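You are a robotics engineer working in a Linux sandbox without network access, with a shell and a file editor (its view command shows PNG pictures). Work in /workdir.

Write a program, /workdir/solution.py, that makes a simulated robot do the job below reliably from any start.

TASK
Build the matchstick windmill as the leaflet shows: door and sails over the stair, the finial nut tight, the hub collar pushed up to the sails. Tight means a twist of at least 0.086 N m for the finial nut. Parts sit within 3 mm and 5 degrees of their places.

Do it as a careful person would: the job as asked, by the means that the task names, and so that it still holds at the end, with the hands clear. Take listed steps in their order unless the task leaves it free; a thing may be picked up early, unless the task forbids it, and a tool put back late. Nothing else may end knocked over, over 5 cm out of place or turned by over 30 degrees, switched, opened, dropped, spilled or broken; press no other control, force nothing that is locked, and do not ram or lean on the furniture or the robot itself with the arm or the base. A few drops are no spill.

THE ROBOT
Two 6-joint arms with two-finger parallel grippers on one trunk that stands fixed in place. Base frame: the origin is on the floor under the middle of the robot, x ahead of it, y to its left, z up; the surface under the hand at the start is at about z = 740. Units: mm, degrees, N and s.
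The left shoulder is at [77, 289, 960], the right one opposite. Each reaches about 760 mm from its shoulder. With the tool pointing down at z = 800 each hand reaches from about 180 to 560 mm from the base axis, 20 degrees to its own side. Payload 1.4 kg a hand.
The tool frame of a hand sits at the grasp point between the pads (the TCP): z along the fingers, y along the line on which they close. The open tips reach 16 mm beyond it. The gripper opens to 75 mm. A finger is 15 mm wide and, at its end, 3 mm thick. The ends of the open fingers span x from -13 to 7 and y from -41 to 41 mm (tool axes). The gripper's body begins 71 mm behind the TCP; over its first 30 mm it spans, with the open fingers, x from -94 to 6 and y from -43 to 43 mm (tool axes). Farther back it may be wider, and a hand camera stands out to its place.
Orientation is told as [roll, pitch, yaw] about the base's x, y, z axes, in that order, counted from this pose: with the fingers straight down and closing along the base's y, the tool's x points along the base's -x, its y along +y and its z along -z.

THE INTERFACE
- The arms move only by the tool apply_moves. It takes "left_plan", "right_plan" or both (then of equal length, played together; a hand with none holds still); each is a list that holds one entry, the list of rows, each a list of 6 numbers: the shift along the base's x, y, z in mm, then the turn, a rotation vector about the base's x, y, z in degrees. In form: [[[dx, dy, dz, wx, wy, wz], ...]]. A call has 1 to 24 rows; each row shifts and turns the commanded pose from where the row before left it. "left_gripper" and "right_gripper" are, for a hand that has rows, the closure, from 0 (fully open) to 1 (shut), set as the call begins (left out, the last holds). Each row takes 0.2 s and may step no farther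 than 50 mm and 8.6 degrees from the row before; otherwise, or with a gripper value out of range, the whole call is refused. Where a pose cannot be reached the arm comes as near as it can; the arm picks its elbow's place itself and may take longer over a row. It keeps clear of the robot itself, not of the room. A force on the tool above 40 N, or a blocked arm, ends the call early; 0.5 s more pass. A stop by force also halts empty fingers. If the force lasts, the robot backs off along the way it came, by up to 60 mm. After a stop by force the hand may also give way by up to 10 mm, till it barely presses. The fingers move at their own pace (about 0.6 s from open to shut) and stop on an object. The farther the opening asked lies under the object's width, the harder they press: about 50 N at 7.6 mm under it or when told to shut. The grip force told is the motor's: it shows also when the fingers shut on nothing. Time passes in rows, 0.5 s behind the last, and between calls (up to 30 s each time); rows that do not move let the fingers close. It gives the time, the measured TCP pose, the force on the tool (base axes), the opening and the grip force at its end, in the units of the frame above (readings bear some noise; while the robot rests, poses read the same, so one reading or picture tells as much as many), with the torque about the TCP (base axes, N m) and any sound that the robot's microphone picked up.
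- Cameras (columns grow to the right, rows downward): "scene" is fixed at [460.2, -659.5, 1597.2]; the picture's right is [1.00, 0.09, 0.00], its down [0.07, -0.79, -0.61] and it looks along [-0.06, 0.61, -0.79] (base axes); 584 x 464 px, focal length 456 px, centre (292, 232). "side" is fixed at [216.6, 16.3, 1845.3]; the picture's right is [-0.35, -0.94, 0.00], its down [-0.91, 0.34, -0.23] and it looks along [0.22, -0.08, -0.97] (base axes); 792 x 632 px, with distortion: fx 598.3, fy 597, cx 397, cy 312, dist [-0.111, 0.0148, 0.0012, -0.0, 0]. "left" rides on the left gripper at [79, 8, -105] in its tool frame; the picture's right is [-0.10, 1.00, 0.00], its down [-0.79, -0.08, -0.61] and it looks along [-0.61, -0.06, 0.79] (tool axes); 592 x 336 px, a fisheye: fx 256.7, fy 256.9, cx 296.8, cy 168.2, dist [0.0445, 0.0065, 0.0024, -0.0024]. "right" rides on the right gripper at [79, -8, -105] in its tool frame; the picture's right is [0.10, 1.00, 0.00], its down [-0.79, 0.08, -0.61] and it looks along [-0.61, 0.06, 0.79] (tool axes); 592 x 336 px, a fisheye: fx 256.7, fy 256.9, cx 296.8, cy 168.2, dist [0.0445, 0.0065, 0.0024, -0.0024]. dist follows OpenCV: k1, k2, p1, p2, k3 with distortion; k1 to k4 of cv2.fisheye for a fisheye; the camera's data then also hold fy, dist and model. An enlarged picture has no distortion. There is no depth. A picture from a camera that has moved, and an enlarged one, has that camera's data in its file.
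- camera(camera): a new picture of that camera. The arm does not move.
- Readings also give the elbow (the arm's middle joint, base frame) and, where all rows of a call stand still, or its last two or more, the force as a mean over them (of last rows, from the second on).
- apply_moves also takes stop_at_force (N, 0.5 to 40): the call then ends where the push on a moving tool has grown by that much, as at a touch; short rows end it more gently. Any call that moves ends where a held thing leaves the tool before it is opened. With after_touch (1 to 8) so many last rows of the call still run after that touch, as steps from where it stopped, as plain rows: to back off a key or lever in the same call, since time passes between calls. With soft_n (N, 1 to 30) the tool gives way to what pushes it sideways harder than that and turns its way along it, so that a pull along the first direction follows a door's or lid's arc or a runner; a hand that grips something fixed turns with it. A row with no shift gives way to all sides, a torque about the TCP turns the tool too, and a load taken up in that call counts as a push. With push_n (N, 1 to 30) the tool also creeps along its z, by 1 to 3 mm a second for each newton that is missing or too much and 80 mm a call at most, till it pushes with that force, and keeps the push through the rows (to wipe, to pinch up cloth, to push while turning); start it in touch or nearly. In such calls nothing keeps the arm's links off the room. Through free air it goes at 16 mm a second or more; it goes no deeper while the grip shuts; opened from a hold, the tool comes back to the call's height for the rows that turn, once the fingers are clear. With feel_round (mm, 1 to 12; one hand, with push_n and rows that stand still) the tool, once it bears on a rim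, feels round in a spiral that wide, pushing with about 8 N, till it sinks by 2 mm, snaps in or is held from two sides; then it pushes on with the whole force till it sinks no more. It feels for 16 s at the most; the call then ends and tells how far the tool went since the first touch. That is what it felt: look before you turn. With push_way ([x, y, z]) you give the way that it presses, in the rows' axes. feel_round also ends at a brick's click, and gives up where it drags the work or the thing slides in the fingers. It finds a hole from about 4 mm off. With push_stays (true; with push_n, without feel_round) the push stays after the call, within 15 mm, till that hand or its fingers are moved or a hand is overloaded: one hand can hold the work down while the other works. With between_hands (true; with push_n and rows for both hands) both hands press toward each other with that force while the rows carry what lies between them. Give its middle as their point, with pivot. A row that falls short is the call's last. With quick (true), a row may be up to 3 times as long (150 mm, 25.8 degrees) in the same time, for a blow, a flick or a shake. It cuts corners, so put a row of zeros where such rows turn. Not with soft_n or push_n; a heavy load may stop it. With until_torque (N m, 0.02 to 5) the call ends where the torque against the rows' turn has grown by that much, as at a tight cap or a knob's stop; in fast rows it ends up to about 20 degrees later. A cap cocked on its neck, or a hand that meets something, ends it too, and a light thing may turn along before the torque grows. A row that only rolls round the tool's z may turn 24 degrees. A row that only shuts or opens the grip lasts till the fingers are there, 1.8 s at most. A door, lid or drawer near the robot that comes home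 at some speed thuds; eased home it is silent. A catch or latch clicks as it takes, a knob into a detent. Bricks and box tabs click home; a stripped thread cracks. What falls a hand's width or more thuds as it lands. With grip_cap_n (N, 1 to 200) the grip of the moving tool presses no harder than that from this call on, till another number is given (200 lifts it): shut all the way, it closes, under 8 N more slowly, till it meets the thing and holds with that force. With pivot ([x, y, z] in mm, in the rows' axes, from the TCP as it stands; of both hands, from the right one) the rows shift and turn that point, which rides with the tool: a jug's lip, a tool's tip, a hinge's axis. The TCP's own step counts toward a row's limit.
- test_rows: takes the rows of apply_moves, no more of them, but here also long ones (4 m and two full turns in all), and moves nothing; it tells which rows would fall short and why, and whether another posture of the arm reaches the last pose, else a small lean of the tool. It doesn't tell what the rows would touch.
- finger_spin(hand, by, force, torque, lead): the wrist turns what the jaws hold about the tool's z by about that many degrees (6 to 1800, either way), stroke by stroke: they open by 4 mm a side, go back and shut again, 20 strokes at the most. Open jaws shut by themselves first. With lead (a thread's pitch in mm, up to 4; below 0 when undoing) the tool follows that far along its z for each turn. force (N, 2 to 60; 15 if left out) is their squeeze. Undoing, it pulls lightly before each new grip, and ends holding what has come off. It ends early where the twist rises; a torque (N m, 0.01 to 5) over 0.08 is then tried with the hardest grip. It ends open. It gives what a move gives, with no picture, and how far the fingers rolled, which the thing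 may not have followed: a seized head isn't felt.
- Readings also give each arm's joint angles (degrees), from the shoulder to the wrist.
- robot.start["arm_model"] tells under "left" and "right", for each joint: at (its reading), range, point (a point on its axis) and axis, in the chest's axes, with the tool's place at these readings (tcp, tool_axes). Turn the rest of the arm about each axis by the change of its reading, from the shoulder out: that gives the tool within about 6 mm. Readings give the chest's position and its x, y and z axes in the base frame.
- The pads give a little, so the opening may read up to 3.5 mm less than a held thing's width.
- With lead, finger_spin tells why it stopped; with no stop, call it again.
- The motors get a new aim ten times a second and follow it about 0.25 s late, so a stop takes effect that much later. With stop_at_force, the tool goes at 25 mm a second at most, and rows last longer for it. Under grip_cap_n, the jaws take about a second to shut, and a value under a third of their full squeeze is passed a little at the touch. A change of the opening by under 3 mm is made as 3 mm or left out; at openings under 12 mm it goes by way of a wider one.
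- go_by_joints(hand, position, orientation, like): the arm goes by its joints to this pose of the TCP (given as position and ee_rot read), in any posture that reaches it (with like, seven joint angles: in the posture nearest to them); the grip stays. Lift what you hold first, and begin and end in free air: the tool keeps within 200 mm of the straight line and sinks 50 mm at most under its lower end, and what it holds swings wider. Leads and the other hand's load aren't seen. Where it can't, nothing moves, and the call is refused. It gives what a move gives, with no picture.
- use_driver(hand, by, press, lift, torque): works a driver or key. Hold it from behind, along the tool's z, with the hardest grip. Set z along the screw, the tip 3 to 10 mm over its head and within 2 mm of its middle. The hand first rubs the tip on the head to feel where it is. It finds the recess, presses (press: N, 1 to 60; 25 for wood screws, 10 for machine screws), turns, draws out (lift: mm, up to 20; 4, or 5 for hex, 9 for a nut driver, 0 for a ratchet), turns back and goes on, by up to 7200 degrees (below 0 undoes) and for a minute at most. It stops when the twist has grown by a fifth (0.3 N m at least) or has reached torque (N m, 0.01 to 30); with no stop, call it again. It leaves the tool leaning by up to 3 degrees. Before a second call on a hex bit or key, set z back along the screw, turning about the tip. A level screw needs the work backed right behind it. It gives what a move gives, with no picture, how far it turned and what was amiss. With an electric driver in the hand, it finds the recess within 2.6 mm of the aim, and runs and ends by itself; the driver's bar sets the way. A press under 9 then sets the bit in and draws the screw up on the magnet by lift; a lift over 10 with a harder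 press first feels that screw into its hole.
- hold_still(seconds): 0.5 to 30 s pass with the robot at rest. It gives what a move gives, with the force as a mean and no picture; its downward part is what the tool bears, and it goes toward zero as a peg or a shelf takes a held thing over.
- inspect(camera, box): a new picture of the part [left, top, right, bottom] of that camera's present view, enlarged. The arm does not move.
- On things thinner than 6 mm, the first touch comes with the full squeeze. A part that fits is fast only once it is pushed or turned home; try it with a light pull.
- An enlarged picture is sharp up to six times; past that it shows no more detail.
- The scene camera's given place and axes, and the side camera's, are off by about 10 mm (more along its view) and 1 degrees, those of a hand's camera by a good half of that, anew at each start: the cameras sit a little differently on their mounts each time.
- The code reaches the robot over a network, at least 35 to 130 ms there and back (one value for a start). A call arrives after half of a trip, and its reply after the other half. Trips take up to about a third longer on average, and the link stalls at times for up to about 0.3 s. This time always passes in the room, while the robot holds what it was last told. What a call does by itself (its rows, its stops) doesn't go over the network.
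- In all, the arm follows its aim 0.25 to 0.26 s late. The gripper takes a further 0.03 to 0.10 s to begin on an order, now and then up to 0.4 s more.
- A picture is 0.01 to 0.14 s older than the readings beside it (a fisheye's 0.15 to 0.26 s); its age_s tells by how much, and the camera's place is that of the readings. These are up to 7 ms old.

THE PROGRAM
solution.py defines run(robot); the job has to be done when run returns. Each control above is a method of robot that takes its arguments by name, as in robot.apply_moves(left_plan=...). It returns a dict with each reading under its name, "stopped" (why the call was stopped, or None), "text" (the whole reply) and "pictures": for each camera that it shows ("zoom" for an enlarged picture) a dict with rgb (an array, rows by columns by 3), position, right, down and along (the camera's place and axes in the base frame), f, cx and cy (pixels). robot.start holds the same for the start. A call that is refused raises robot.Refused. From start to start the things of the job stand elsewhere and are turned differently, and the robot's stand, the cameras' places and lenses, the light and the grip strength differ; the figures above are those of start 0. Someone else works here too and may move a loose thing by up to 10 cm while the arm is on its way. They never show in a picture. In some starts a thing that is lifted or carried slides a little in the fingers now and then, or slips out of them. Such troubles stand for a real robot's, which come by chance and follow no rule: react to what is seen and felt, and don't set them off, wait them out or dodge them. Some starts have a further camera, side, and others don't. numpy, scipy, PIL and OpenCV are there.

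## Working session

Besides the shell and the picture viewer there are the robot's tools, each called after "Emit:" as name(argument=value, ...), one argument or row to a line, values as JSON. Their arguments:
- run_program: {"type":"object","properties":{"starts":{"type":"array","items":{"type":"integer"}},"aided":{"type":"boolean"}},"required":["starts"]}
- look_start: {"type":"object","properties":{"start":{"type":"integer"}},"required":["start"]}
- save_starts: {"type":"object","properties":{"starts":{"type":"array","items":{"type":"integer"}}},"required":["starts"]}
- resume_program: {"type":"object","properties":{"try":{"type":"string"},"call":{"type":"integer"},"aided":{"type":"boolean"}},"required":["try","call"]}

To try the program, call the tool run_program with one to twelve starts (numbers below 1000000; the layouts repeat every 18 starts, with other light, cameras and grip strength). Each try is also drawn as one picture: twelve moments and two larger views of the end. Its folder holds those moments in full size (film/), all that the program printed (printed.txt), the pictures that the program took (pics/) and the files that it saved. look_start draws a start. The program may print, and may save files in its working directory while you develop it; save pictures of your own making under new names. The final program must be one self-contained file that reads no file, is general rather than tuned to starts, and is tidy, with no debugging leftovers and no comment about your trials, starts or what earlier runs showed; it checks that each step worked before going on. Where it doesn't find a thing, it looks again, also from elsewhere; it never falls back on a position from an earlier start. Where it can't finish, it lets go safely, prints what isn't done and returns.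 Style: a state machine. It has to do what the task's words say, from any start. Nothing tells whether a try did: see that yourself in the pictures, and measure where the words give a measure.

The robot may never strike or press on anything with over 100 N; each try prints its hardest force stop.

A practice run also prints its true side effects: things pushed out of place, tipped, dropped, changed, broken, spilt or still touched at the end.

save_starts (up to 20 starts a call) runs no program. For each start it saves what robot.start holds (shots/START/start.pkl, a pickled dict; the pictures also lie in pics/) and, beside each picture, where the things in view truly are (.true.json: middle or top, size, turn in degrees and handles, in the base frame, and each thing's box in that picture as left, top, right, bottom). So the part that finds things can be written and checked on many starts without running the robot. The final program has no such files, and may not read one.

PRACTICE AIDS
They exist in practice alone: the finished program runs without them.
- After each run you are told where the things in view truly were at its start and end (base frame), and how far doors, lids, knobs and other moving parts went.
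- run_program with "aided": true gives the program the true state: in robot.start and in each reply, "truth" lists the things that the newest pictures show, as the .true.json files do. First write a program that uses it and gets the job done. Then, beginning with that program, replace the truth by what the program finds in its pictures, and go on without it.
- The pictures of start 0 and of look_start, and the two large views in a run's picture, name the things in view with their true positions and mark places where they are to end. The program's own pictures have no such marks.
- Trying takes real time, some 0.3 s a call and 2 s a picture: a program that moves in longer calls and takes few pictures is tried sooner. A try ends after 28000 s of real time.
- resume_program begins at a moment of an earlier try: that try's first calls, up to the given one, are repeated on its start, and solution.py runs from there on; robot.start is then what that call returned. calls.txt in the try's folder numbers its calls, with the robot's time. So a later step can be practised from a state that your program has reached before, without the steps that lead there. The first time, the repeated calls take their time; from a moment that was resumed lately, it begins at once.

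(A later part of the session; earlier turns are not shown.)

```bash
cd /workdir && cat src/e_vision.py src/h_scene.py
```

```text
from d_kit import *

# ----------------------------------------------------------------------------
# Vision: colours, edges, and the fit of shapes to a picture
# ----------------------------------------------------------------------------

# The look of each material from shade to full light, after white balance.
SHADES = {
    WOOD: [(45, 28, 14), (100, 68, 36), (170, 128, 78), (225, 190, 140), (248, 232, 195)],
    BROWN: [(22, 10, 7), (55, 25, 15), (120, 65, 40), (195, 130, 95)],
    RED: [(35, 6, 5), (90, 15, 12), (160, 40, 32), (215, 75, 62)],
    GREEN: [(12, 22, 8), (40, 70, 25), (100, 140, 75), (150, 185, 125)],
    BLUE: [(8, 12, 35), (25, 40, 95), (70, 95, 165), (120, 145, 215)],
    BRASS: [(45, 30, 8), (110, 80, 22), (190, 150, 60), (245, 215, 130)],
    STEEL: [(70, 68, 66), (235, 233, 230)],
    WHITE: [(70, 66, 58), (150, 146, 138), (235, 232, 225)],
    DARK: [(5, 4, 4), (35, 26, 20)],
    BEECH: [(70, 48, 30), (150, 115, 80), (240, 205, 165)],
    RIM: [(30, 22, 15), (75, 55, 38), (130, 105, 85)],
    MAT: [(35, 36, 39), (95, 97, 105), (165, 168, 182)],
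    TABLE: [(70, 70, 71), (250, 250, 252)],
    BLACK: [(5, 5, 5), (55, 55, 56)],
}
# Brightness and two colour differences, weighted by how much they tell.
OPPONENT = np.array([[0.1, 0.1, 0.1], [1.0, -1.0, 0.0], [0.35, 0.35, -0.7]], np.float32).T


def colour_costs():
    """A table, by colour in 64 steps a channel, of how unlike each material it is."""
    level = np.arange(64, dtype=np.float32) * 4 + 1.5
    rgb = np.stack(np.meshgrid(level, level, level, indexing="ij"), -1).reshape(-1, 3)
    seen = rgb @ OPPONENT
    table = np.full((len(rgb), OTHER + 1), 3.0, np.float32)
    for material, shades in SHADES.items():
        knots = np.array(shades, np.float32) @ OPPONENT
        wanted = np.stack([np.interp(seen[:, 0], knots[:, 0], k) for k in knots.T], 1)
        off, strength = seen - wanted, norm(wanted[:, 1:])
        hue = unit(wanted[:, 1:] + 1e-3)
        along = (off[:, 1:] * hue).sum(1)
        across = off[:, 1] * hue[:, 1] - off[:, 2] * hue[:, 0]
        noise = 2.5 + 0.04 * seen[:, 0]
        square = ((off[:, 0] / 3) ** 2 + (along / (noise + 0.2 * strength)) ** 2
                  + (across / (noise + 0.05 * strength)) ** 2)
        table[:, material] = 2 * np.log1p(square / 3)
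    return table


COSTS = colour_costs()


def costs_of(rgb):
    index = np.clip(rgb, 0, 255).astype(np.int32) >> 2
    return COSTS[(index[..., 0] << 12) + (index[..., 1] << 6) + index[..., 2]]


def sample(image, uv):
    """Values of an image at pixel positions of any shape."""
    flat = uv.reshape(len(uv), -1, 2).astype(np.float32)
    values = cv2.remap(image, flat, None, cv2.INTER_LINEAR, borderMode=cv2.BORDER_REPLICATE)
    return values.reshape(uv.shape[:-1] + image.shape[2:])


class View:
    """A picture without distortion, and the best known pose of its camera."""

    def __init__(self, picture, at, gain=1.0, screens=()):
        self.pose, self.f, self.screens = at, picture["f"], list(screens)
        self.middle = np.array([picture["cx"], picture["cy"]]) - 0.5
        self.rgb = picture["rgb"].astype(np.float32) * np.float32(gain)
        self.size = np.array(self.rgb.shape[1::-1])
        self.closed, self.lines = {}, None

    def local(self, points):
        return (points - self.pose[:3, 3]) @ self.pose[:3, :3]

    def project(self, points):
        local = self.local(points)
        return local[..., :2] / np.maximum(local[..., 2:], 1e-3) * self.f + self.middle

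    def rays(self, uv):
        local = np.concatenate([(uv - self.middle) / self.f, np.ones(uv.shape[:-1] + (1,))], -1)
        return unit(local @ self.pose[:3, :3].T)

    def on_plane(self, uv, height):
        rays = self.rays(uv)
        return self.pose[:3, 3] + rays * (height - self.pose[2, 3]) / np.minimum(rays[..., 2:], -1e-3)

    def shows(self, uv, border=2):
        return ((uv > border) & (uv < self.size - 1 - border)).all(-1)

    def plain(self, point):
        """The picture with the dark joints between the matchsticks near a point filled in."""
        width = int(np.clip(round(0.2 * self.f / max(self.local(point)[2], 50)), 0, 2)) * 2 + 1
        if width not in self.closed:
            kernel = cv2.getStructuringElement(cv2.MORPH_ELLIPSE, (width, width))
            smooth = cv2.GaussianBlur(self.rgb, (0, 0), 0.6)
            self.closed[width] = cv2.morphologyEx(smooth, cv2.MORPH_CLOSE, kernel)
        return self.closed[width]

    def ridges(self):
        """How much brighter than its surroundings each pixel of the mat is."""
        if self.lines is None:
            soft = cv2.GaussianBlur(self.rgb, (0, 0), 1.0)
            grey, broad = soft.mean(2), cv2.GaussianBlur(soft.mean(2), (0, 0), 2.5)
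            mat = cv2.erode((costs_of(soft)[..., MAT] < 2.5).astype(np.uint8), np.ones((7, 7)))
            self.lines = np.clip((grey - broad) / (broad + 10), -0.04, 0.04) * mat
        return self.lines

    def cast(self, uv, bodies):
        """Range, material, surface normal and body number that pixels should show."""
        rays = self.rays(uv)
        depth, material = np.full(len(uv), np.inf), np.full(len(uv), OTHER)
        normal, number = np.zeros((len(uv), 3)), np.full(len(uv), -1)
        for k, body in enumerate(bodies):
            shape, rot = body.shape, body.pose[:3, :3]
            reach, plane = shape.cast((self.pose[:3, 3] - body.pose[:3, 3]) @ rot, rays @ rot)
            nearer = reach < depth
            depth[nearer], number[nearer] = reach[nearer], k
            material[nearer] = shape.materials[shape.owner[plane[nearer]]]
            normal[nearer] = shape.normals[plane[nearer]] @ rot.T
        return depth, material, normal, number


class Edges:
    """The points of some bodies' edges that a view should show, and what lies on either side."""

    def __init__(self, view, bodies, others=()):
        eye = view.pose[:3, 3]
        points, steps, index = [], [], []
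        for body in bodies:
            shape = body.shape
            facing = shape.normals @ apply(inv(body.pose), eye) + shape.offsets > 0
            one, two = shape.sides.T
            sharp = (shape.normals[one] * shape.normals[two]).sum(1) < 0.6
            keep = np.flatnonzero((facing[one] != facing[two]) | (facing[one] & sharp))
            points.append(apply(body.pose, shape.edge_points[keep]))
            steps.append(shape.edge_steps[keep] @ body.pose[:3, :3].T)
            index.append(keep)
        points, steps, index = np.vstack(points), np.vstack(steps), np.concatenate(index)
        uv = view.project(points)
        along = view.project(points + steps / 2) - view.project(points - steps / 2)
        scale = view.f / np.maximum(view.local(points)[:, 2], 1e-3)
        keep = view.shows(uv, 4) & (norm(along) > 0.25 * scale * norm(steps))
        points, uv, along, scale, index = (a[keep] for a in (points, uv, along, scale, index))
        across = unit(along)[:, ::-1] * [1, -1]
        side = across * np.maximum(0.45 * scale, 1.2)[:, None]
        hits = view.cast(np.vstack([uv, uv - side, uv + side]), list(bodies) + list(others))
        depth, material, normal, number = (np.split(a, 3) for a in hits)
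        reach = norm(points - eye)
        own = [(number[k] >= 0) & (number[k] < len(bodies)) for k in (1, 2)]
        hidden = [(depth[k] < reach - 1.5) & ~own[k - 1] for k in (1, 2)]
        rise = normal[1][:, 2] - normal[2][:, 2]
        keep = ((depth[0] > reach - 0.6) & ~hidden[0] & ~hidden[1] & (own[0] | own[1])
                & ((material[1] != material[2]) | (np.abs(rise) > 0.5)))
        self.points, self.along, self.across = points[keep], along[keep], across[keep]
        self.scale, self.rise, self.index = scale[keep], rise[keep], index[keep]
        self.materials = material[1][keep], material[2][keep]
        self.own = own[0][keep], own[1][keep]

    def find(self, view, points, reach):
        """Where the picture shows these edges within reach mm: offsets in pixels, and weights."""
        count, rows = 12, np.arange(len(points))
        step = np.maximum(reach * self.scale / 8, 0.6)
        offsets = np.arange(-count, count + 1)
        line = view.project(points)[:, None] + (offsets * step[:, None])[..., None] * self.across[:, None]
        taps = np.array([-0.4, -0.2, 0, 0.2, 0.4])[:, None] * self.along[:, None, None]
        rgb = sample(view.plain(points.mean(0)), line[:, :, None] + taps).mean(2)

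        costs = costs_of(rgb)
        sides = [costs[rows, :, material] for material in self.materials]
        for k in (0, 1):
            rest = costs.copy()
            rest[rows, :, self.materials[1 - k]] = np.inf
            sides[k] = np.where(self.own[k][:, None], sides[k], np.minimum(sides[k], rest.min(2) + 1))
        same = (self.materials[0] == self.materials[1])[:, None]
        lead = np.cumsum(np.c_[0 * step, np.tanh((sides[1] - sides[0]) / 2)], 1)
        inner = np.arange(4, 2 * count - 3)
        colour = (lead[:, inner] - lead[:, inner - 4] - lead[:, inner + 5] + lead[:, inner + 1]) / 8

        seen = rgb @ OPPONENT * np.float32([3.0, 1.3, 1.3])
        change = (seen[:, inner + 1] - seen[:, inner - 1]
                  + 0.5 * (seen[:, inner + 2] - seen[:, inner - 2]))
        strength = norm(change) / (14 + 0.12 * seen[:, inner, 0])
        shading = np.tanh(-change[..., 0] * np.sign(self.rise)[:, None] / 40)
        fitting = np.exp(-np.minimum(sides[0], sides[1])[:, inner] / 6)
        evidence = np.log1p(strength) + np.where(same, shading * fitting - 0.6, 1.5 * colour)
        score = evidence - 0.6 * (offsets[inner] / 8) ** 2
        best = np.clip(score.argmax(1), 1, len(inner) - 2)
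        low, mid, high = (evidence[rows, best + k] for k in (-1, 0, 1))
        fine = np.clip(0.5 * (high - low) / np.maximum(2 * mid - low - high, 1e-3), -0.7, 0.7)
        return (offsets[inner][best] + fine) * step, np.clip(mid - 0.5, 0, 1.5) / 1.5

    def slopes(self, view, points):
        """By how many pixels each edge moves across itself for a shift of its point."""
        local = view.local(points)
        depthwise = -(self.across * local[:, :2]).sum(1) / local[:, 2]
        return np.c_[self.across, depthwise] * (view.f / local[:, 2:]) @ view.pose[:3, :3].T


NO_ROWS = np.zeros((0, 6)), np.zeros(0), np.zeros(0), np.zeros(0)


def edge_rows(view, bodies, others, reach, origin):
    """How edges move for a motion of bodies about origin, how far off they are, and their weights."""
    edges = Edges(view, bodies, others) if bodies else None
    if not edges or len(edges.points) < 3:
        return NO_ROWS
    offsets, clear = edges.find(view, edges.points, reach)
    across = edges.slopes(view, edges.points) / edges.scale[:, None]
    return (np.c_[across, np.cross(edges.points - origin, across)], offsets / edges.scale, clear,
            np.hypot(0.2, 0.5 / edges.scale))


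class Grid:
    """The pieces of the mat's lines that a view shows: one every 10 mm, each fifth one stronger."""

    PIECES = np.array([(axis, k % 5 == 0, *np.roll([way * (BOARD_SIZE[axis] / 2 - 10 * k), b], axis), 0)
                       for axis, way in ((0, -1), (1, 1)) for k in range(1, int(BOARD_SIZE[axis] / 10))
                       for b in np.arange(20, BOARD_SIZE[1 - axis] - 19, 20) - BOARD_SIZE[1 - axis] / 2])

    def __init__(self, view, board, others):
        points = apply(board.pose, self.PIECES[:, 2:])
        sight = points - view.pose[:3, 3]
        keep = np.flatnonzero(view.shows(view.project(points), 8) & (view.local(points)[:, 2] > 40)
                              & (sight[:, 2] < -0.3 * norm(sight)))
        keep = keep[view.cast(view.project(points[keep]), others)[3] < 0]
        keep = keep[np.argsort(norm(sight[keep]) * (1 - 0.4 * self.PIECES[keep, 1]))[:500]]
        self.axis, self.strong = self.PIECES[keep, 0].astype(int), self.PIECES[keep, 1] > 0
        self.points, self.across = points[keep], board.pose[:3, :3].T[self.axis]
        self.pixel = view.local(self.points)[:, 2] / view.f
        rise = (sight[keep] * self.across).sum(1) / sight[keep, 2]
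        self.slant = self.across - Z * rise[:, None]

    def profiles(self, view, offsets):
        lines = self.points[:, None] + offsets[..., None] * self.across[:, None]
        along = np.linspace(-9, 9, 16)[:, None] * np.cross(Z, self.across)[:, None, None]
        return sample(view.ridges(), view.project(lines[:, :, None] + along)).mean(2)

    def slopes(self, origin):
        return np.c_[unit(self.slant), np.cross(self.points - origin, unit(self.slant))]

    def lock(self, view, doubt):
        """The camera's motion, likely under its covariance, that brings most lines onto the picture's."""
        offsets, slopes = np.linspace(-16, 16, 81), self.slopes(view.pose[:3, 3]) * norm(self.slant)[:, None]
        profiles = np.clip(self.profiles(view, offsets), 0, 0.02) * (1 + self.strong)[:, None]
        profiles = cv2.GaussianBlur(profiles.astype(np.float32), (9, 1), 1.3)
        random, root = np.random.default_rng(0), np.linalg.cholesky(doubt)
        tries, rows = random.normal(size=(3000, 6)) * 1.5, np.arange(len(slopes)) * len(offsets)
        for width in (0.6, 0.4, 0.25, 0.15, 0):
            index = np.clip(tries @ (slopes @ root).T / 0.4 + 40.5, 0, 80).astype(np.int32)
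            score = profiles.ravel()[index + rows].mean(1) / (profiles.mean() + 1e-9)
            best = tries[np.argsort(0.01 * (tries ** 2).sum(1) - score)[:40]]
            tries = np.vstack([best, np.repeat(best, 15, 0) + random.normal(size=(600, 6)) * width])
        return root @ best[0]

    def rows(self, view, reach):
        """As edge_rows, for a motion of the mat about the camera."""
        if not len(self.points):
            return NO_ROWS
        step = np.maximum(0.5 * self.pixel * norm(self.slant), reach / 8)
        profile = self.profiles(view, np.arange(-8, 9) * step[:, None])
        best, rows = profile[:, 1:-1].argmax(1) + 1, np.arange(len(step))
        low, mid, high = (profile[rows, best + k] for k in (-1, 0, 1))
        fine = np.clip(0.5 * (high - low) / np.maximum(2 * mid - low - high, 1e-6), -0.7, 0.7)
        return (self.slopes(view.pose[:3, 3]), (best - 8 + fine) * step / norm(self.slant),
                4 * np.clip(mid / 0.006 - 0.25, 0, 1), np.hypot(0.08, 0.35 * self.pixel))


def robust_step(rows, reach, stiffness, pull):
    """The motion that best explains the rows under a prior, what they tell, and the share that agrees."""
    slopes, misses, clear, noise = (np.concatenate(a) for a in zip(*rows))
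    step, weights = np.linalg.solve(stiffness, pull), 0 * clear
    step *= min(1, 0.2 * reach / max(np.abs(slopes @ step).max(initial=0), 1e-9))
    for narrowing in (0.8, 0.5, 0.3, 0.25, 0.25):
        width = np.maximum(narrowing * reach, noise)
        weights = clear / (1 + ((misses - slopes @ step) / width) ** 2) ** 2 / (2 * width) ** 2
        told = slopes.T @ (slopes * weights[:, None])
        step = np.linalg.solve(told + stiffness, slopes.T @ (weights * misses) + pull)
    agreeing = (clear > 0.25) & (np.abs(misses - slopes @ step) < 2 * noise)
    return step, told, agreeing.sum() / max(len(clear), 1), agreeing.sum()


def narrowing_reaches(first):
    """Search distances from the first down to 1 mm."""
    count = int(np.ceil(np.log(max(first, 1.5)) / np.log(1.5))) + 1
    return np.r_[np.geomspace(max(first, 1.5), 1, count), 1]


class Fit:
    """The outcome of fitting: a pose, its covariance, and the share and number of edges that agree."""

    def __init__(self, at, doubt, share, count):
        self.pose, self.doubt, self.share, self.count = at, doubt, share, count


def fit_shape(shape, expected, doubt, views, others, reach, start=None):
    """Fits a shape to the edges in some views; it is expected at a pose, with covariance doubt."""
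    at, stiffness = expected if start is None else start, np.linalg.inv(doubt)
    for reach in narrowing_reaches(reach):
        rows = [edge_rows(view, [Body(shape, at)], list(others) + view.screens, reach, at[:3, 3])
                for view in views]
        step, told, share, count = robust_step(rows, reach, stiffness, stiffness @ gap(at, expected))
        at = moved(at, step)
    return Fit(at, np.linalg.inv(told + stiffness), share, count)


def fit_camera(view, doubt, board, anchors, others, reach):
    """Moves a view's camera to where the mat and some known bodies are seen in their places."""
    expected, stiffness, grid = view.pose, np.linalg.inv(doubt), None
    others = list(others) + view.screens
    for reach in narrowing_reaches(reach):
        if reach < 3 and grid is None:
            grid = Grid(view, board, anchors + others)
            if len(grid.points) > 30:
                view.pose = moved(view.pose, -grid.lock(view, doubt))
        if grid is None:
            rows = [edge_rows(view, [board] + anchors, others, reach, view.pose[:3, 3])]
        else:
            rows = [edge_rows(view, anchors, [board] + others, reach, view.pose[:3, 3]),
                    grid.rows(view, reach)]
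        step, told, share, count = robust_step(rows, reach, stiffness, stiffness @ gap(expected, view.pose))
        view.pose, doubt = moved(view.pose, -step), np.linalg.inv(told / 10 + stiffness)
    return Fit(view.pose, np.linalg.inv(told + stiffness / 25), share, count)
from g_hand import *

# ----------------------------------------------------------------------------
# The scene: what stands where, and how the hands get round it
# ----------------------------------------------------------------------------

MAT_HEIGHT = 752.0
GROUND_ON_BOARD = shift(15, 0, 0)
MAT_COLOUR = np.array(SHADES[MAT][1]) / np.mean(SHADES[MAT][1])


def surroundings_solids():
    """Room to keep out of, from the board's middle: the leaflet behind it, the tools to its right."""
    leaflet = [(x + 0.35 * (z + 12), y, z) for x in (168, 500) for y in (-285, 230) for z in (-12, 330)]
    return [(np.array(leaflet, float), OTHER), box((48, 182), (-690, -470), (-12, 25), OTHER),
            box((-185, 35), (-700, -535), (-12, 110), OTHER)]


class Scene:
    """Both hands and all that is known to stand on the table."""

    def __init__(self, robot):
        self.robot = robot
        self.hands = [Hand(robot, name) for name in SIDES]
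        self.board = Body(Shape(board_solids(), 8), shift(450, 100, MAT_HEIGHT))
        self.ground = Body(Shape(ground_solids(), 3), None)
        self.holders = Body(Shape(holder_solids(), 4), None)
        self.surroundings = Body(Shape(surroundings_solids(), 200), None)
        self.set_board(self.board.pose)
        self.parts = []

    def set_board(self, at):
        self.board.pose = self.holders.pose = self.surroundings.pose = at
        self.ground.pose = at @ GROUND_ON_BOARD

    def standing(self, without=()):
        """The bodies that are known and not in a hand."""
        held = [hand.load.part for hand in self.hands if hand.load]
        parts = [part for part in self.parts if part.pose is not None and part not in held]
        return [body for body in [self.board, self.ground, self.holders] + parts if body not in without]

    def other(self, hand):
        return self.hands[self.hands[0] is hand]

    # Getting about

    def room(self, hand, tools, opening=None, carried=None, without=(), enough=25.0):
        """How far the arm keeps from everything at some tool poses."""
        balls = gripper_balls(hand.opening if opening is None else opening)
        if carried is not None:
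            balls = np.vstack([balls, carried])
        centres, radii = link_balls(hand.side, tools)
        centres = np.concatenate([centres, apply(tools, balls[:, :3])], 1)
        radii = np.r_[radii, balls[:, 3]]
        return clearance(centres, radii, self.standing(without) + [self.surroundings], enough)

    def arm_balls(self, hand, tools):
        balls = np.vstack([BODY_BALLS[[0, 3, 12, 15, 16, 18, -1]] + [0, 0, 0, 10], (-10, 0, -20, 55)])
        centres, radii = link_balls(hand.side, tools)
        return np.concatenate([centres, apply(tools, balls[:, :3])], -2), np.r_[radii, balls[:, 3]]

    def room_between_arms(self, hand, tools, other_tool=None):
        other = self.other(hand)
        theirs, their_radii = self.arm_balls(other, other.tool if other_tool is None else other_tool)
        ours, radii = self.arm_balls(hand, tools)
        return (norm(ours[:, :, None] - theirs) - radii[:, None] - their_radii).min((1, 2))

    def route(self, hand, goal):
        """Corners, in joint readings, of a way to a pose that keeps clear of everything."""
        start, end = hand.q, hand.model.joints(goal)
        carried = shape_balls(hand.load.part.shape, hand.load.pose) if hand.load else None

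        def room_at(qs):
            tools = hand.model.true(np.array(qs))
            return np.minimum(self.room(hand, tools, carried=carried), self.room_between_arms(hand, tools))

        end_rooms = room_at([start, end])

        def free(a, b):
            qs = np.vstack([a, joint_line(hand.side, a, b, 16)])
            away = [norm(forward(hand.side, qs)[:, :3, 3] - forward(hand.side, q)[:3, 3]) for q in (start, end)]
            needed = np.minimum(20, np.minimum(*(r - 1.5 + 0.1 * d for r, d in zip(end_rooms, away))))
            return (room_at(qs[::4]) > needed[::4]).all() and (room_at(qs) > needed).all()

        def raised(tool, up, back):
            inward = unit((shoulder(hand.side) - tool[:3, 3]) * [1, 1, 0])
            q = hand.model.joints(shift(up * Z + back * inward) @ tool)
            return np.clip(q, LOWEST + np.radians([4, 4, 18, 4, 4, 4]), HIGHEST - 4 * DEG)

        if free(start, end):
            return [end]
        detours = [(0, 0), (30, 0), (60, 20), (0, 60), (110, 30), (50, 110), (170, 60), (130, 150), (240, 130)]
        outs, ins = ([(norm(d), q) for d in detours for q in [raised(tool, *d) if any(d) else own] if free(own, q)]
                     for tool, own in ((hand.tool, start), (goal, end)))
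        for (_, a), (_, b) in sorted(itertools.product(outs, ins), key=lambda p: p[0][0] + p[1][0]):
            if free(a, b):
                return [a, b, end]
        raise Trouble(f"the {hand.name} arm finds no free way")

    def travel(self, hand, goal):
        """Takes a hand to a pose through free air, slowing toward the end."""
        path = [hand.q]
        for corner in self.route(hand, goal):
            if norm(corner - path[-1]) > 1e-6:
                path.extend(joint_line(hand.side, path[-1], corner, 26 if hand.load else 36))
        if len(path) > 1:
            hand.follow(path[1:-1] + [path[-1] + share * (path[-2] - path[-1]) for share in (0.4, 0.12, 0)])

    def rest_pose(self, hand):
        return pose(tool_axes(hand.side * 25 * DEG, 10 * DEG), (235, hand.side * 400, 1010))

    def park(self, hand):
        if norm(gap(hand.tool, self.rest_pose(hand))[:3]) > 30:
            self.travel(hand, self.rest_pose(hand))

    def aimed(self, hand, point, distance, rot, off_axis=20.0):
        """The tool pose with axes rot that shows a point, from a distance, beside the fingers."""
        sight = hand.mount[:3, :3] @ [0, -np.sin(off_axis * DEG), np.cos(off_axis * DEG)]
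        return pose(rot, point - rot @ (distance * sight + hand.mount[:3, 3]))

    # Looking

    def look(self, hand, point, radius, reach=2.0):
        """A view of a ball in the room, with the camera's place checked against the mat."""
        view = hand.picture(point, radius)
        self.place_camera(hand, view, reach)
        return view

    def place_camera(self, hand, view, reach):
        tool, others = hand.tool, self.standing([self.board, self.ground])
        if hand.load:
            others.append(Body(hand.load.part.shape, tool @ hand.load.pose))
        lever, expected = view.pose[:3, 3] - tool[:3, 3], view.pose
        doubt = carried(hand.model.uncertainty(hand.q, hand.play), lever)
        fit = fit_camera(view, doubt * 2, self.board, [self.ground], others, reach)
        placed_well = fit.share > 0.4 and fit.count > 25
        if placed_well:
            self.balance(hand, view, others + [self.ground])
            hand.model.learn(hand.q, hand.play, view.pose @ inv(view.mount), carried(fit.doubt, -lever))
        view.pose = view.pose if placed_well else expected
        view.screens[0].pose = view.pose @ inv(view.mount)
        view.fit = fit
        return placed_well

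    def balance(self, hand, view, others):
        """Sets the camera's colour gains so that the mat has its known colour."""
        uv = np.stack(np.meshgrid(*(np.linspace(20, n - 20, 16) for n in view.size)), -1).reshape(-1, 2)
        uv = uv[view.cast(uv, [self.board] + others + view.screens)[1] == MAT]
        if len(uv) > 40:
            rgb = sample(cv2.blur(view.rgb, (7, 7)), uv)
            seen = np.median(rgb / (rgb.mean(1, keepdims=True) + 1), 0)
            hand.gain = hand.gain * np.clip(MAT_COLOUR / seen * seen.mean(), 0.9, 1.1) ** 0.5

    def measure_mount(self, hand):
        """Finds how the camera sits on the hand from a picture of the open fingers."""
        view = hand.picture(apply(hand.tool, (0, 0, 0)), 72)
        view.pose, view.screens = view.mount, []
        shape = Shape(finger_solids(hand.opening)[:2] + finger_solids(hand.opening)[3:5], 1.5)
        view.screens = [Body(Shape([box((-94, 8), 130, (-100, -42), BLACK)], 200), np.eye(4))]
        fit = fit_shape(shape, np.eye(4), spread(8, 0.5), [view], [], 9)
        if fit.share > 0.45:
            hand.mount_error = inv(fit.pose) @ hand.mount_error
        return fit

    def ground_in(self, view):
        """Where in the room a view shows the middle of the green ground; None if it does not."""
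        costs = costs_of(cv2.GaussianBlur(view.rgb, (0, 0), 2))
        green = (costs.argmin(2) == GREEN).astype(np.uint8)
        found = []
        for outline in cv2.findContours(green, cv2.RETR_EXTERNAL, cv2.CHAIN_APPROX_SIMPLE)[0]:
            if len(outline) > 8:
                flat = view.on_plane(outline[:, 0].astype(float), MAT_HEIGHT + 12)[:, :2]
                middle, sides, _ = cv2.minAreaRect(flat.astype(np.float32))
                found.append((np.abs(np.sort(sides) - [116, 136]).max(), middle))
        return np.r_[min(found)[1], MAT_HEIGHT + 12] if found and min(found)[0] < 24 else None
```

```bash
cd /workdir && cat src/i_parts.py src/j_plan.py dev/exp.py dev/truth.py dev/t11.py dev/t12.py solution.py
```

```text
from h_scene import *

# ----------------------------------------------------------------------------
# The parts: how each can rest, how it can be held, and where it goes
# ----------------------------------------------------------------------------


def turns_about(axis, count):
    return list(pose(turn(axis, np.arange(count) * 2 * np.pi / count)))


ANYWHERE = (-200, 200)


class Grip:
    """Two faces that lie across y, and the turns that give the part's like pairs of faces.

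    The pads should cover the faces, which span xs and zs, about the point best. The finger tips
    keep a margin inside x_room and z_room, on the sides that they point toward.
    """

    def __init__(self, width, xs, zs, best, x_room=ANYWHERE, z_room=ANYWHERE, turns=(np.eye(4),),
                 margins=(4, 2.5), cost=0):
        self.width, self.spans, self.best = width, np.array([xs, zs], float), np.array(best, float)
        self.room, self.turns, self.margins, self.cost = np.array([x_room, z_room]), turns, margins, cost

    def placements(self):
        """For each way the fingers can point, the best tool poses and their costs."""
        def lattice(spans, step):
            return np.stack(np.meshgrid(*(np.arange(low + step / 2, high, step) for low, high in spans)),
                            -1).reshape(-1, 2)

        near = np.clip(self.spans, self.best[:, None] - 16, self.best[:, None] + 16)
        face, tips = lattice(near, 1.5), lattice(self.best[:, None] + [-12, 12], 1)
        for sign, angle in itertools.product((1, -1), range(0, 360, 10)):
            rot = aligning(Y, sign * Y) @ turn(Y, angle * DEG)
            axes = rot[::2, ::2]
            across, along = np.moveaxis((face - tips[:, None]) @ axes, -1, 0)
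            covered = (along < 0) & (along > -26) & (across < 6) & (across > 0.8 * along - 6.9)
            count = covered.sum(1) + 1e-6
            cost = 9 * np.exp(-count * 1.5 ** 2 / 60) + norm(covered @ face / count[:, None] - self.best) / 2.5
            corners = tips[:, None] + np.outer([-6.9, 6], axes[:, 0])
            inside = np.c_[corners.min(1) - self.room[:, 0], self.room[:, 1] - corners.max(1)]
            inside = inside[:, np.r_[-axes[:, 1], axes[:, 1]] > -0.1].min(1)
            for k in {np.where(inside >= margin, cost, np.inf).argmin() for margin in self.margins}:
                if inside[k] >= min(self.margins) and count[k] * 1.5 ** 2 > 28:
                    tip = np.array([tips[k, 0], 0, tips[k, 1]])
                    yield pose(rot, tip - rot @ (0, 0, FINGER[0][0])), self.cost + cost[k]


class Grasp:
    """The tool's pose in a part's frame, the width it closes on, and how much less it is liked."""

    def __init__(self, tool, width, cost, openings):
        self.tool, self.width, self.cost, self.openings = tool, width, cost, openings


class Part(Body):
    """A part of the kit. It goes along way, over the last depth mm, to its seat on its parent."""

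    def __init__(self, name, solids, symmetries, grips, parent, seat, depth, way=-Z):
        super().__init__(Shape(solids), None)
        self.name, self.symmetries, self.grips = name, symmetries, grips
        self.parent, self.seat, self.depth, self.way = parent, seat, depth, way
        self.doubt, self.built = None, False
        self.rests = self.find_rests()
        self.grasps = self.find_grasps()

    def find_rests(self):
        """The unlike ways to lie on a plane at height 0, each with the tilt that it can stand."""
        hulls = [ConvexHull(corners) for corners, material in self.shape.solids if material != DARK]
        mass = np.average([h.points.mean(0) for h in hulls], 0, [h.volume for h in hulls])
        corners, rests = np.vstack([h.points for h in hulls]), []
        for *down, offset in np.unique(ConvexHull(corners).equations.round(4), axis=0):
            rest = pose(aligning(down, -Z), (0, 0, -offset))
            rest[:2, 3] = -apply(rest, self.shape.centre)[:2]
            points, middle = apply(rest, corners), apply(rest, mass)
            foot = ConvexHull(points[points[:, 2] < 0.3, :2], qhull_options="QJ").equations
            tilt = np.arctan2(-(foot[:, :2] @ middle[:2] + foot[:, 2]).max(), middle[2])
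            alike = any((s[:3, :3] @ down) @ other[2, :3] < -0.98 for s in self.symmetries for other, _ in rests)
            if tilt > 5 * DEG and not alike:
                rests.append((rest, tilt))
        return sorted(rests, key=lambda r: -r[0][2, 2] - r[1] / 10)

    def find_grasps(self):
        """All ways to put the pads on the gripping places without the hand meeting the part."""
        grasps, itself = [], [Body(self.shape, np.eye(4))]
        for grip in self.grips:
            tools, costs = (np.array(a) for a in zip(*grip.placements()))

            def fits(opening, backs, room):
                balls = gripper_balls(opening)
                return np.min([clearance(apply(tools @ shift(0, 0, -back), balls[:, :3]), balls[:, 3], itself, 3)
                               for back in backs], 0) > room

            openings = [min(grip.width + spare, FULL_OPENING) for spare in (16, 10, 6)]
            opened = np.transpose([fits(opening, (0, 8, 16, 28), 1.0) for opening in openings])
            for k in np.flatnonzero(fits(grip.width + 2.5, (0,), 0.1) & opened.any(1)):
                wide = list(itertools.compress(openings, opened[k]))
                grasps += [Grasp(turned @ tools[k], grip.width, costs[k], wide) for turned in grip.turns]
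        return grasps

    def goal(self):
        return self.parent.pose @ self.seat


def make_parts(ground):
    """The parts in the leaflet's order."""
    once, square, eighths = turns_about(Z, 1), turns_about(Z, 4), turns_about(Z, 8)[:4]

    def by_peg(z, cost):
        return Grip(16, (-8, 8), (z, z + 10), (0, z + 5), z_room=(z, 200), turns=square[:2], cost=cost)

    def by_wall(width):
        half = 0.207 * width
        return Grip(width - 2, (-half, half), (0, 30), (0, 18), (-half - 4, half + 4), (0, 200), eighths, (8,))

    def tier(name, width, band, parent, height):
        return Part(name, tier_solids(width, band), square, [by_wall(width), by_peg(30, 3)],
                    parent, shift(0, 0, height), 11)

    def sail(name, colour, seat, depth):
        grips = [Grip(23.5, (-3.5, 3.5), (-11.7, 11.7), (0, 0), (-3.5, 3.5), turns=[pose(turn(X, 90 * DEG))],
                      margins=(1.5,)),
                 Grip(23.5, (-3.5, 3.5), (2.2, 11.7), (0, 7), z_room=(2.2, 200), turns=turns_about(X, 2),
                      margins=(2.5, 1.5), cost=2)]
        return Part(name, sail_solids(colour), [a @ b for a in turns_about(X, 2) for b in turns_about(Z, 2)],
                    grips, shaft, seat, depth, X)

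    stair = Part("stair", stair_solids(), once, [Grip(24, (-4, 16), (0, 13), (7, 7), z_room=(0, 200))],
                 ground, shift(-38, 0, 12), 7)
    door = Part("door tier", door_tier_solids(), once, [by_wall(60), by_peg(30, 3)], ground, shift(10, 0, 12), 11)
    wide = tier("wide tier", 55, RED, door, 30)
    by_boss = Grip(49, (-10, 10), (5, 18), (0, 12), z_room=(5, 200), turns=eighths)
    gallery = Part("gallery", gallery_solids(), square, [by_boss, by_peg(18, 2)], wide, shift(0, 0, 30), 11)
    medium = tier("medium tier", 49, BLUE, gallery, 18)
    narrow = tier("narrow tier", 44, GREEN, medium, 30)
    by_sides = Grip(40, (-30, 45), (0, 26), (2, 15), z_room=(0, 200), margins=(6,))
    by_top = Grip(15, (-7.5, 7.5), (26, 34), (0, 30), z_room=(26, 200), turns=square[1:2], margins=(1.5,), cost=5)
    head = Part("head", head_solids(), once, [by_sides, by_top], narrow, shift(0, 0, 30), 11)
    roof = Part("roof", roof_solids(), square,
                [Grip(44, (-22, 22), (0, 9), (0, 5), z_room=(0, 200), turns=square[:2], margins=(2.5, 1.5))],
                head, shift(0, 0, 26), 31.5)
    by_rim = Grip(17.8, (-3.5, 3.5), (0, 12), (0, 6), (-8.9, 8.9), (-1, 200), turns_about(Z, 24)[:12], (3,))
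    nut = Part("finial nut", nut_solids(), turns_about(Z, 24), [by_rim], head, shift(0, 0, 48), 9.5)
    by_faces = [Grip(5, (-7.5, 26.5), (18, 46), best, z_room=(13, 200), margins=(6,), cost=cost)
                for best, cost in (((4, 31), 0), ((13, 37), 2))]
    vane = Part("tail vane", vane_solids(), once, by_faces, head, shift(33.5, 0, 13), 13)
    by_block = Grip(16, (-16, 0), (-8, 8), (-8, 0), (-200, 0), (-8, 8), turns_about(X, 4)[:2])
    shaft = Part("wind shaft", shaft_solids(), turns_about(X, 4), [by_block], head, shift(-30, 0, 15.4), 19, X)
    red = sail("red sail", RED, shift(-19.5, 0, 0), 29.5)
    blue = sail("blue sail", BLUE, pose(turn(X, 90 * DEG), (-26.5, 0, 0)), 22.5)
    by_flats = Grip(22, (-6, 6), (-4.6, 4.6), (0, 0), (-6, 6), (-11, 11), turns_about(X, 8)[:4], (3, 2))
    collar = Part("hub collar", collar_solids(), [a @ b for a in turns_about(X, 4) for b in turns_about(Z, 2)],
                  [by_flats], shaft, shift(-36, 0, 0), 15.5, X)
    return [stair, door, wide, gallery, medium, narrow, head, roof, nut, vane, shaft, red, blue, collar]
from i_parts import *

# ----------------------------------------------------------------------------
# Planning: with which hand and grasp a part gets to its seat, if need be by way of the mat
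# ----------------------------------------------------------------------------

BACK_OFF = 42.0         # how far along the fingers a hand stands off before and after a grasp
LIFT = 34.0             # how far a part is lifted straight up
HOVER = 12.0            # how far a part waits before it meets its parent
REGRASP_COST = 14.0


class Move:
    """One carry: the hand, the grasp, its opening at both ends, and where the part is to be left."""

    def __init__(self, hand, grasp, openings, target, final):
        self.hand, self.grasp, self.target, self.final = hand, grasp, target, final
        self.pick_opening, self.leave_opening = openings


class Planner:
    """Weighs every grasp of a part, by either hand, at the places where it may be taken or left."""

    def __init__(self, scene, part):
        self.scene, self.part = scene, part
        self.tools = np.array([grasp.tool for grasp in part.grasps])
        self.costs = np.array([grasp.cost for grasp in part.grasps], float)

    def reach_costs(self, at, lift):
        """By hand and grasp, the cost of the arm's posture at the part, lifted, and backed off."""
        tools = at[..., None, :, :] @ self.tools
        ends = np.stack([tools, shift(lift) @ tools, tools @ shift(0, 0, -BACK_OFF)])
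        least = np.stack([slack(hand.model.joints(ends, rounds=0)).min(0) for hand in self.scene.hands], -2)
        flatness = np.maximum(np.arccos(np.clip(-tools[..., None, :, 2, 2], -1, 1)) / DEG - 45, 0)
        return np.where(least > 7, (np.maximum(25 - least, 0) / 7) ** 2 + (flatness / 25) ** 2, np.inf)

    def room(self, hand, grasp, at, lift):
        """The cost of what stands round a grasp, and the opening to come or go with."""
        tool, best = at @ grasp.tool, (np.inf, None)
        ways = np.array([tool @ shift(0, 0, -back) for back in (0, 12, 26, BACK_OFF)]
                        + [shift(lift * share) @ tool for share in (0.5, 1)])
        for opening in grasp.openings:
            rooms = self.scene.room(hand, ways, opening, without=[self.part], enough=8)
            cost = (8 - rooms.min()) ** 2 / 10 + (16 - min(opening - grasp.width, 16)) / 4
            if rooms.min() > 1.2 and cost < best[0]:
                best = cost, opening
            if rooms.min() > 4 or rooms.min() < -6:
                break
        return best

    def spots(self):
        """Poses in which the part could be left on the mat for another grasp."""
        part, board = self.part, self.scene.board.pose
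        half = BOARD_SIZE / 2 - min(part.shape.radius, 45) - 8
        places = np.array([(x, y, 0) for x in np.linspace(-half[0], half[0], 7)
                           for y in np.linspace(-half[1], half[1], 25)])
        places = apply(board, places)
        others = self.scene.standing([part, self.scene.board])
        column = places[:, None] + np.outer([5, 25, 50], Z)
        room = np.minimum(clearance(column, np.zeros(3), others, 130) - part.shape.radius, 45)
        chosen = []
        for k in np.argsort((places[:, 0] - places[:, 0].min()) / 12 - room):
            if room[k] > 8 and all(norm(places[k] - other) > 75 for other in chosen):
                chosen.append(places[k])
        rests = [rest for rest, tilt in part.rests if tilt > 20 * DEG]
        return [(pose(turn(Z, yaw * DEG), place) @ rest, number)
                for number, rest in enumerate(rests) for place in chosen[:12] for yaw in range(0, 360, 30)]

    def floor_costs(self, at):
        """By grasp, the cost of coming near the mat on which the part lies."""
        lowest = [(apply(at @ g.tool, balls[:, :3])[:, 2] - balls[:, 3]).min() - MAT_HEIGHT
                  for g in self.part.grasps for balls in [gripper_balls(g.openings[0])]]
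        return np.where(np.array(lowest) > 1.2, 0, np.inf)

    def plan(self, shunned=()):
        """The first move of the cheapest way to the seat; shunned are (hand, grasp) that failed."""
        part, hands = self.part, self.scene.hands
        up, out = LIFT * Z, -(part.depth + HOVER) * part.way
        places = [(part.pose, up)] + [(part.goal() @ s, out) for s in part.symmetries]
        table = np.array([self.reach_costs(at, lift) for at, lift in places])
        for hand, grasp in shunned:
            table[0, hands.index(hand), part.grasps.index(grasp)] += 6
        goals, checked = len(places), {}

        def check(place, h, g):
            """Adds the cost of the room round a grasp, once; tells whether that was new."""
            if (place, h, g) in checked:
                return False
            cost, checked[place, h, g] = self.room(hands[h], part.grasps[g], *places[place])
            table[place, h, g] += cost
            return cost > 0

        for regrasps in (0, 2):
            while True:
                cost, legs = self.cheapest(table, goals, regrasps)
                if not legs or not any([check(place, h, g) for ends, h, g in legs for place in ends]):
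                    break
            if regrasps or cost < REGRASP_COST:
                break
            spots = self.spots()
            floors = {number: self.floor_costs(at) for number, at in {n: at for at, n in spots}.items()}
            places += [(at, up) for at, _ in spots]
            table = np.concatenate([table] + [(self.reach_costs(at, up) + floors[n])[None] for at, n in spots])
        if not legs:
            raise Trouble(f"no hand can take the {part.name} to its place")
        (_, place), h, g = legs[0]
        self.cost, self.legs = cost, legs
        return Move(hands[h], part.grasps[g], (checked[0, h, g], checked[place, h, g]), places[place][0],
                    place < goals)

    def cheapest(self, table, goals, regrasps):
        """The least cost from place 0 to a goal, and the carries: their two places, hand and grasp."""
        flat = table.reshape(len(table), -1)
        own = np.tile(self.costs, table.shape[1])
        onward = np.r_[np.inf, np.zeros(goals - 1), np.full(len(table) - goals, np.inf)]
        stages = []
        for _ in range(regrasps + 1):
            ends = (flat + onward[:, None]).argmin(0)
            totals = flat + (flat[ends, np.arange(len(ends))] + onward[ends] + own)
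            stages.append((ends, totals.argmin(1)))
            onward[goals:] = totals[goals:].min(1) + REGRASP_COST
        cost, legs, place = totals[0].min(), [], 0
        for ends, choices in stages[::-1] if np.isfinite(cost) else ():
            choice = choices[place]
            legs.append(((place, ends[choice]), *divmod(choice, len(self.costs))))
            place = ends[choice]
            if place < goals:
                break
        return cost, legs
import sys,pickle,time; sys.path[:0]=['/workdir/src','/workdir/dev']
from h_scene import *
np.set_printoptions(precision=2, suppress=True, linewidth=170)
def fmt(g): return '[%.1f %.1f %.1f | %.1f %.1f %.1f]'%(*g[:3],*(g[3:]/DEG))
def heading(hand,p): d=p-shoulder(hand.side); return np.arctan2(d[1],d[0])
def setup(robot):
    S=Scene(robot); first=True
    for hand in S.hands:
        P=S.ground.pose[:3,3]+12*Z
        S.travel(hand,S.aimed(hand,P,400,tool_axes(heading(hand,P),(0 if first else 15)*DEG),18))
        f=S.measure_mount(hand); print(hand.name,'mount',fmt(gap(np.eye(4),f.pose)),round(f.share,2),f.count)
        v=hand.picture(P,330 if first else 170); g=S.ground_in(v); print('ground',g)
        if first: S.set_board(shift(g[0]-15,g[1],752)); v=hand.picture(g,130); g=S.ground_in(v); first=False
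        P=S.ground.pose[:3,3]+12*Z
        hand.model.x[:2]+=(P-g)[:2]; v.pose=shift(P-g)@v.pose; v.screens[0].pose=hand.tool
        print(S.place_camera(hand,v,14),round(v.fit.share,2),v.fit.count)
        for dh,lean,roll,d in ((0,20,0,330),(0,40,0,330),(30,35,0,330),(-30,35,0,330),(0,30,50,330),(0,30,-50,330)):
            T=S.aimed(hand,P,d,tool_axes(heading(hand,P)+dh*DEG,lean*DEG,roll*DEG))
            if slack(hand.model.joints(T))<3 or S.room(hand,T[None],enough=60)[0]<59 or T[2,3]<900: print('skip'); continue
            S.travel(hand,T); t0=hand.tool; v=S.look(hand,P,120,6); print(' ',fmt(gap(t0,hand.tool)),round(v.fit.share,2),v.fit.count,'miss',fmt(gap(T,t0)))
        S.park(hand); print('gain',hand.gain,hand.trail/DEG)
    return S
# poses of the parts from the practice truth (yaw + tilt only; tilted ones need a fit)
import json,glob,sys; sys.path[:0]=['/workdir/src','/workdir/dev']
from j_plan import *
NAMES={'door stair':'stair','mill gallery':'gallery','mill head':'head','mill roof':'roof'}
def things(i):
    out={}
    for f in glob.glob(f'/workdir/shots/{i%18}/pics/*.true.json'):
        for t in json.load(open(f))['things']: out[t['name'],tuple(t['centre'])]=t
    return list(out.values())
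def board_of(T):
    t=[t for t in T if t['name']=='hub collar']
    if t: return np.array(t[0]['centre'][:2])+[100,370]
    t=[t for t in T if t['name']=='wind shaft']; return np.round(np.array(t[0]['centre'][:2])+[73,140])
def poses(T,B,parts):
    P={p.name:p for p in parts}; out={}
    for t in T:
        n=NAMES.get(t['name'],t['name']); c=np.array(t['centre'])
        if n=='sail arm': n='blue sail' if c[2]>800 else 'red sail'
        if n not in P: continue
        R=turn(Z,(t['yaw']+90)*DEG)
        if n in('wind shaft','hub collar'): R=np.eye(3)
        elif n=='blue sail': R=turn(X,90*DEG)
        elif n=='finial nut' and t['tilt']>45: R=turn(Z,t['yaw']*DEG)@turn(Y,90*DEG)
        elif t['tilt']>60: R=R@(turn(Y,90*DEG) if n=='red sail' else turn(X,90*DEG))
        elif t['tilt']>3:
            d=c[:2]-B; k=np.argmax(abs(d)-BOARD_SIZE/2); o=np.eye(3)[k]*np.sign(d[k]); R=turn(np.cross(Z,o),t['tilt']*DEG)@R
        out[n]=pose(R,c-R@P[n].shape.centre)
    return out
from truth import *
import pickle,time
class R: pass
t=time.time(); r=R(); r.start=pickle.load(open('shots/0/start.pkl','rb')); S=Scene(r); S.parts=make_parts(S.ground); print(time.time()-t)
print([(p.name,len(p.grasps),[round(t/DEG) for _,t in p.rests]) for p in S.parts])
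for i in map(int,sys.argv[1:] or range(18)):
    T=things(i); B=board_of(T); S.set_board(shift(*B,752)); Q=poses(T,B,S.parts); t=time.time(); out=[]
    for p in S.parts: p.pose=Q.get(p.name)
    for p in S.parts:
        if p.pose is None: out.append(p.name[:4]+':?')
        else:
          try:
            pl=Planner(S,p); m=pl.plan(); lean=np.arccos(-(m.target@m.grasp.tool)[2,2])/DEG
            out.append('%s:%s%.0f'%(p.name[:4],''.join('LR'[h] for _,h,_ in pl.legs),pl.cost-REGRASP_COST*(len(pl.legs)-1)))
          except Trouble as e: out.append(p.name[:4]+':FAIL')
        p.pose=p.goal()
    print(i,B,'%.0fs'%(time.time()-t),' '.join(out))
from truth import *
import pickle,time
class R: pass
r=R(); r.start=pickle.load(open('shots/0/start.pkl','rb')); S=Scene(r); S.parts=make_parts(S.ground)
i=int(sys.argv[1]); T=things(i); B=board_of(T); S.set_board(shift(*B,752)); Q=poses(T,B,S.parts)
for p in S.parts: p.pose=Q.get(p.name)
def why(p,hand,g,at,lift):
    tool=at@g.tool; ways=np.array([tool@shift(0,0,-b) for b in (0,12,26,BACK_OFF)]+[shift(lift*s)@tool for s in (.5,1)]); o=g.openings[-1]
    balls=gripper_balls(o); c,rr=link_balls(hand.side,ways); C=np.concatenate([c,apply(ways,balls[:,:3])],1); Rr=np.r_[rr,balls[:,3]]; best=(99,)
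    for b in S.standing([p])+[S.surroundings]:
        d=b.shape.distance(apply(inv(b.pose),C.reshape(-1,3))).reshape(C.shape[:2])-Rr; w,k=np.unravel_index(d.argmin(),d.shape)
        best=min(best,(d.min(),getattr(b,'name','fix%d'%len(b.shape.solids)),w,'link' if k<len(rr) else str(balls[k-len(rr)].round().astype(int).tolist())))
    return best
for p in S.parts:
    if any(p.name.startswith(a) for a in sys.argv[2:]):
        pl=Planner(S,p); print(p.name)
        for tag,at,lift in [('start',p.pose,LIFT*Z)]+[('goal',p.goal(),-(p.depth+HOVER)*p.way)]:
            c=pl.reach_costs(at,lift)
            for h in (0,1):
                I=np.flatnonzero(np.isfinite(c[h])); W=[why(p,S.hands[h],p.grasps[g],at,lift) for g in I[:80]]
                L=[round(np.arccos(-(at@p.grasps[g].tool)[2,2])/DEG) for g in I[:80]]
                o=np.argsort([-w[0] for w in W])[:3]
                print('  ',tag,'LR'[h],len(I),'ok',sum(w[0]>1.2 for w in W),[('%d:%.1f %s %d %s'%(L[k],*W[k])) for k in o])
    p.pose=p.goal()
import sys; sys.path.insert(0,'/workdir/dev')
from exp import *
def run(robot):
    S=setup(robot)
    for h in S.hands: h.robot=None
    S.robot=None; pickle.dump(S,open('scene.pkl','wb'))
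```

View /workdir/start0/pics/000_scene.png

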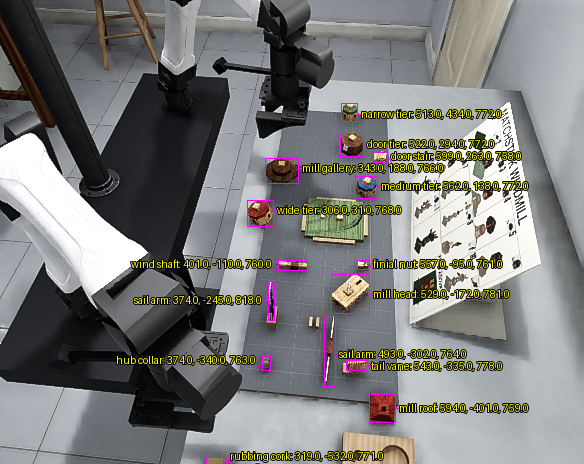

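```bash
cd /workdir && ls runs tmp | head -100; ls runs/002_start0 runs/003_start0 runs/003_start0/pics 2>/dev/null | head -60; cat dev/mont.py; python3 -c "
import json
for t in json.load(open('shots/0/pics/'+[f for f in __import__('os').listdir('shots/0/pics') if 'side.true' in f][0]))['things']: print(t)"
```

```text
runs:
002_start0
003_start0
004_start0
005_start0
006_start0
007_start0
008_start0

tmp:
a.png
b.png
c.png
cams004.pkl
cams004b.pkl
cams004c.pkl
d.png
dims.pkl
e.png
o.txt
scenes0.png
scenes1.png
runs/002_start0:
calls.txt
film
film.png
pics
printed.txt
solution.py

runs/003_start0:
calls.txt
film
film.png
log.pkl
pics
printed.txt
solution.py

runs/003_start0/pics:
000_left.json
000_left.png
000_right.json
000_right.png
000_scene.json
000_scene.png
000_side.json
000_side.png
119_left.json
119_left.png
120_zoom.json
120_zoom.png
121_left.json
121_left.png
122_zoom.json
122_zoom.png
123_left.json
123_left.png
124_zoom.json
124_zoom.png
import numpy as np, cv2
def montage(ims,path,cols=3,size=None,labels=None):
    if size: ims=[cv2.resize(np.ascontiguousarray(i),(size,int(round(size*i.shape[0]/i.shape[1]))),interpolation=cv2.INTER_AREA) for i in ims]
    h=max(i.shape[0] for i in ims); w=max(i.shape[1] for i in ims); rows=(len(ims)+cols-1)//cols
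    W=np.zeros((h*rows,w*cols,3),np.uint8)
    for k,i in enumerate(ims):
        y,x=h*(k//cols),w*(k%cols); W[y:y+i.shape[0],x:x+i.shape[1]]=i
        if labels: cv2.putText(W,str(labels[k]),(x+4,y+16),0,.5,(0,0,0),3); cv2.putText(W,str(labels[k]),(x+4,y+16),0,.5,(255,255,0),1)
    cv2.imwrite(path,W[:,:,::-1])
{'name': 'door tier', 'centre': [522.0, 294.0, 772.0], 'size': [60.0, 60.0, 41.0], 'yaw': -36.0, 'tilt': 0, 'foot_top_z': [752.0, 793.0], 'box': [182, 331, 220, 366]}
{'name': 'wide tier', 'centre': [306.0, 31.0, 768.0], 'size': [55.0, 55.0, 41.0], 'yaw': -115.0, 'tilt': 16, 'foot_top_z': [738.0, 798.0], 'box': [358, 388, 389, 421]}
{'name': 'mill gallery', 'centre': [343.0, 188.0, 766.0], 'size': [84.0, 84.0, 29.0], 'yaw': 92.0, 'tilt': 0, 'foot_top_z': [752.0, 781.0], 'box': [272, 406, 311, 445]}
{'name': 'medium tier', 'centre': [562.0, 138.0, 772.0], 'size': [49.0, 49.0, 41.0], 'yaw': -32.0, 'tilt': 0, 'foot_top_z': [752.0, 793.0], 'box': [258, 285, 276, 311]}
{'name': 'narrow tier', 'centre': [513.0, 434.0, 772.0], 'size': [44.0, 44.0, 41.0], 'yaw': -128.0, 'tilt': 0, 'foot_top_z': [752.0, 793.0], 'box': [117, 367, 146, 393]}
{'name': 'door stair', 'centre': [599.0, 263.0, 758.0], 'size': [24.0, 32.0, 13.0], 'yaw': -99.0, 'tilt': 0, 'foot_top_z': [752.0, 765.0], 'box': [197, 295, 213, 316]}
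{'name': 'mill head', 'centre': [529.0, -172.0, 781.0], 'size': [40.0, 75.0, 58.0], 'yaw': -40.0, 'tilt': 0, 'foot_top_z': [752.0, 810.0], 'box': [410, 240, 455, 275]}
{'name': 'mill roof', 'centre': [594.0, -401.0, 759.0], 'size': [44.0, 44.0, 22.0], 'yaw': 0.0, 'tilt': 24, 'foot_top_z': [740.0, 778.0], 'box': [511, 180, 538, 204]}
{'name': 'tail vane', 'centre': [543.0, -335.0, 778.0], 'size': [5.0, 34.0, 53.0], 'yaw': -90.0, 'tilt': 0, 'foot_top_z': [752.0, 805.0], 'box': [503, 206, 514, 231]}
{'name': 'wind shaft', 'centre': [401.0, -110.0, 760.0], 'size': [16.0, 16.0, 65.0], 'yaw': -90.0, 'tilt': 90, 'foot_top_z': [752.0, 768.0], 'box': [418, 315, 435, 348]}
{'name': 'sail arm', 'centre': [493.0, -302.0, 764.0], 'size': [132.0, 7.0, 24.0], 'yaw': -94.0, 'tilt': 0, 'foot_top_z': [752.0, 776.0], 'box': [468, 238, 536, 263]}
{'name': 'sail arm', 'centre': [374.0, -245.0, 818.0], 'size': [132.0, 7.0, 24.0], 'yaw': 178.0, 'tilt': 90, 'foot_top_z': [752.0, 884.0], 'box': [494, 299, 519, 320]}
{'name': 'hub collar', 'centre': [374.0, -340.0, 763.0], 'size': [22.0, 22.0, 12.0], 'yaw': -90.0, 'tilt': 90, 'foot_top_z': [752.0, 774.0], 'box': [539, 294, 553, 306]}
{'name': 'finial nut', 'centre': [557.0, -95.0, 761.0], 'size': [18.0, 18.0, 25.0], 'yaw': -7.0, 'tilt': 90, 'foot_top_z': [752.0, 770.0], 'box': [385, 252, 395, 267]}
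{'name': 'rubbing cork', 'centre': [319.0, -532.0, 771.0], 'size': [26.0, 26.0, 62.0], 'yaw': -90.0, 'tilt': 0, 'foot_top_z': [740.0, 802.0], 'box': [634, 282, 652, 302]}
{'name': 'burnisher', 'centre': [389.0, -532.0, 779.0], 'size': [22.0, 22.0, 78.0], 'yaw': -90.0, 'tilt': 0, 'foot_top_z': [740.0, 818.0], 'box': [621, 246, 645, 268]}
```

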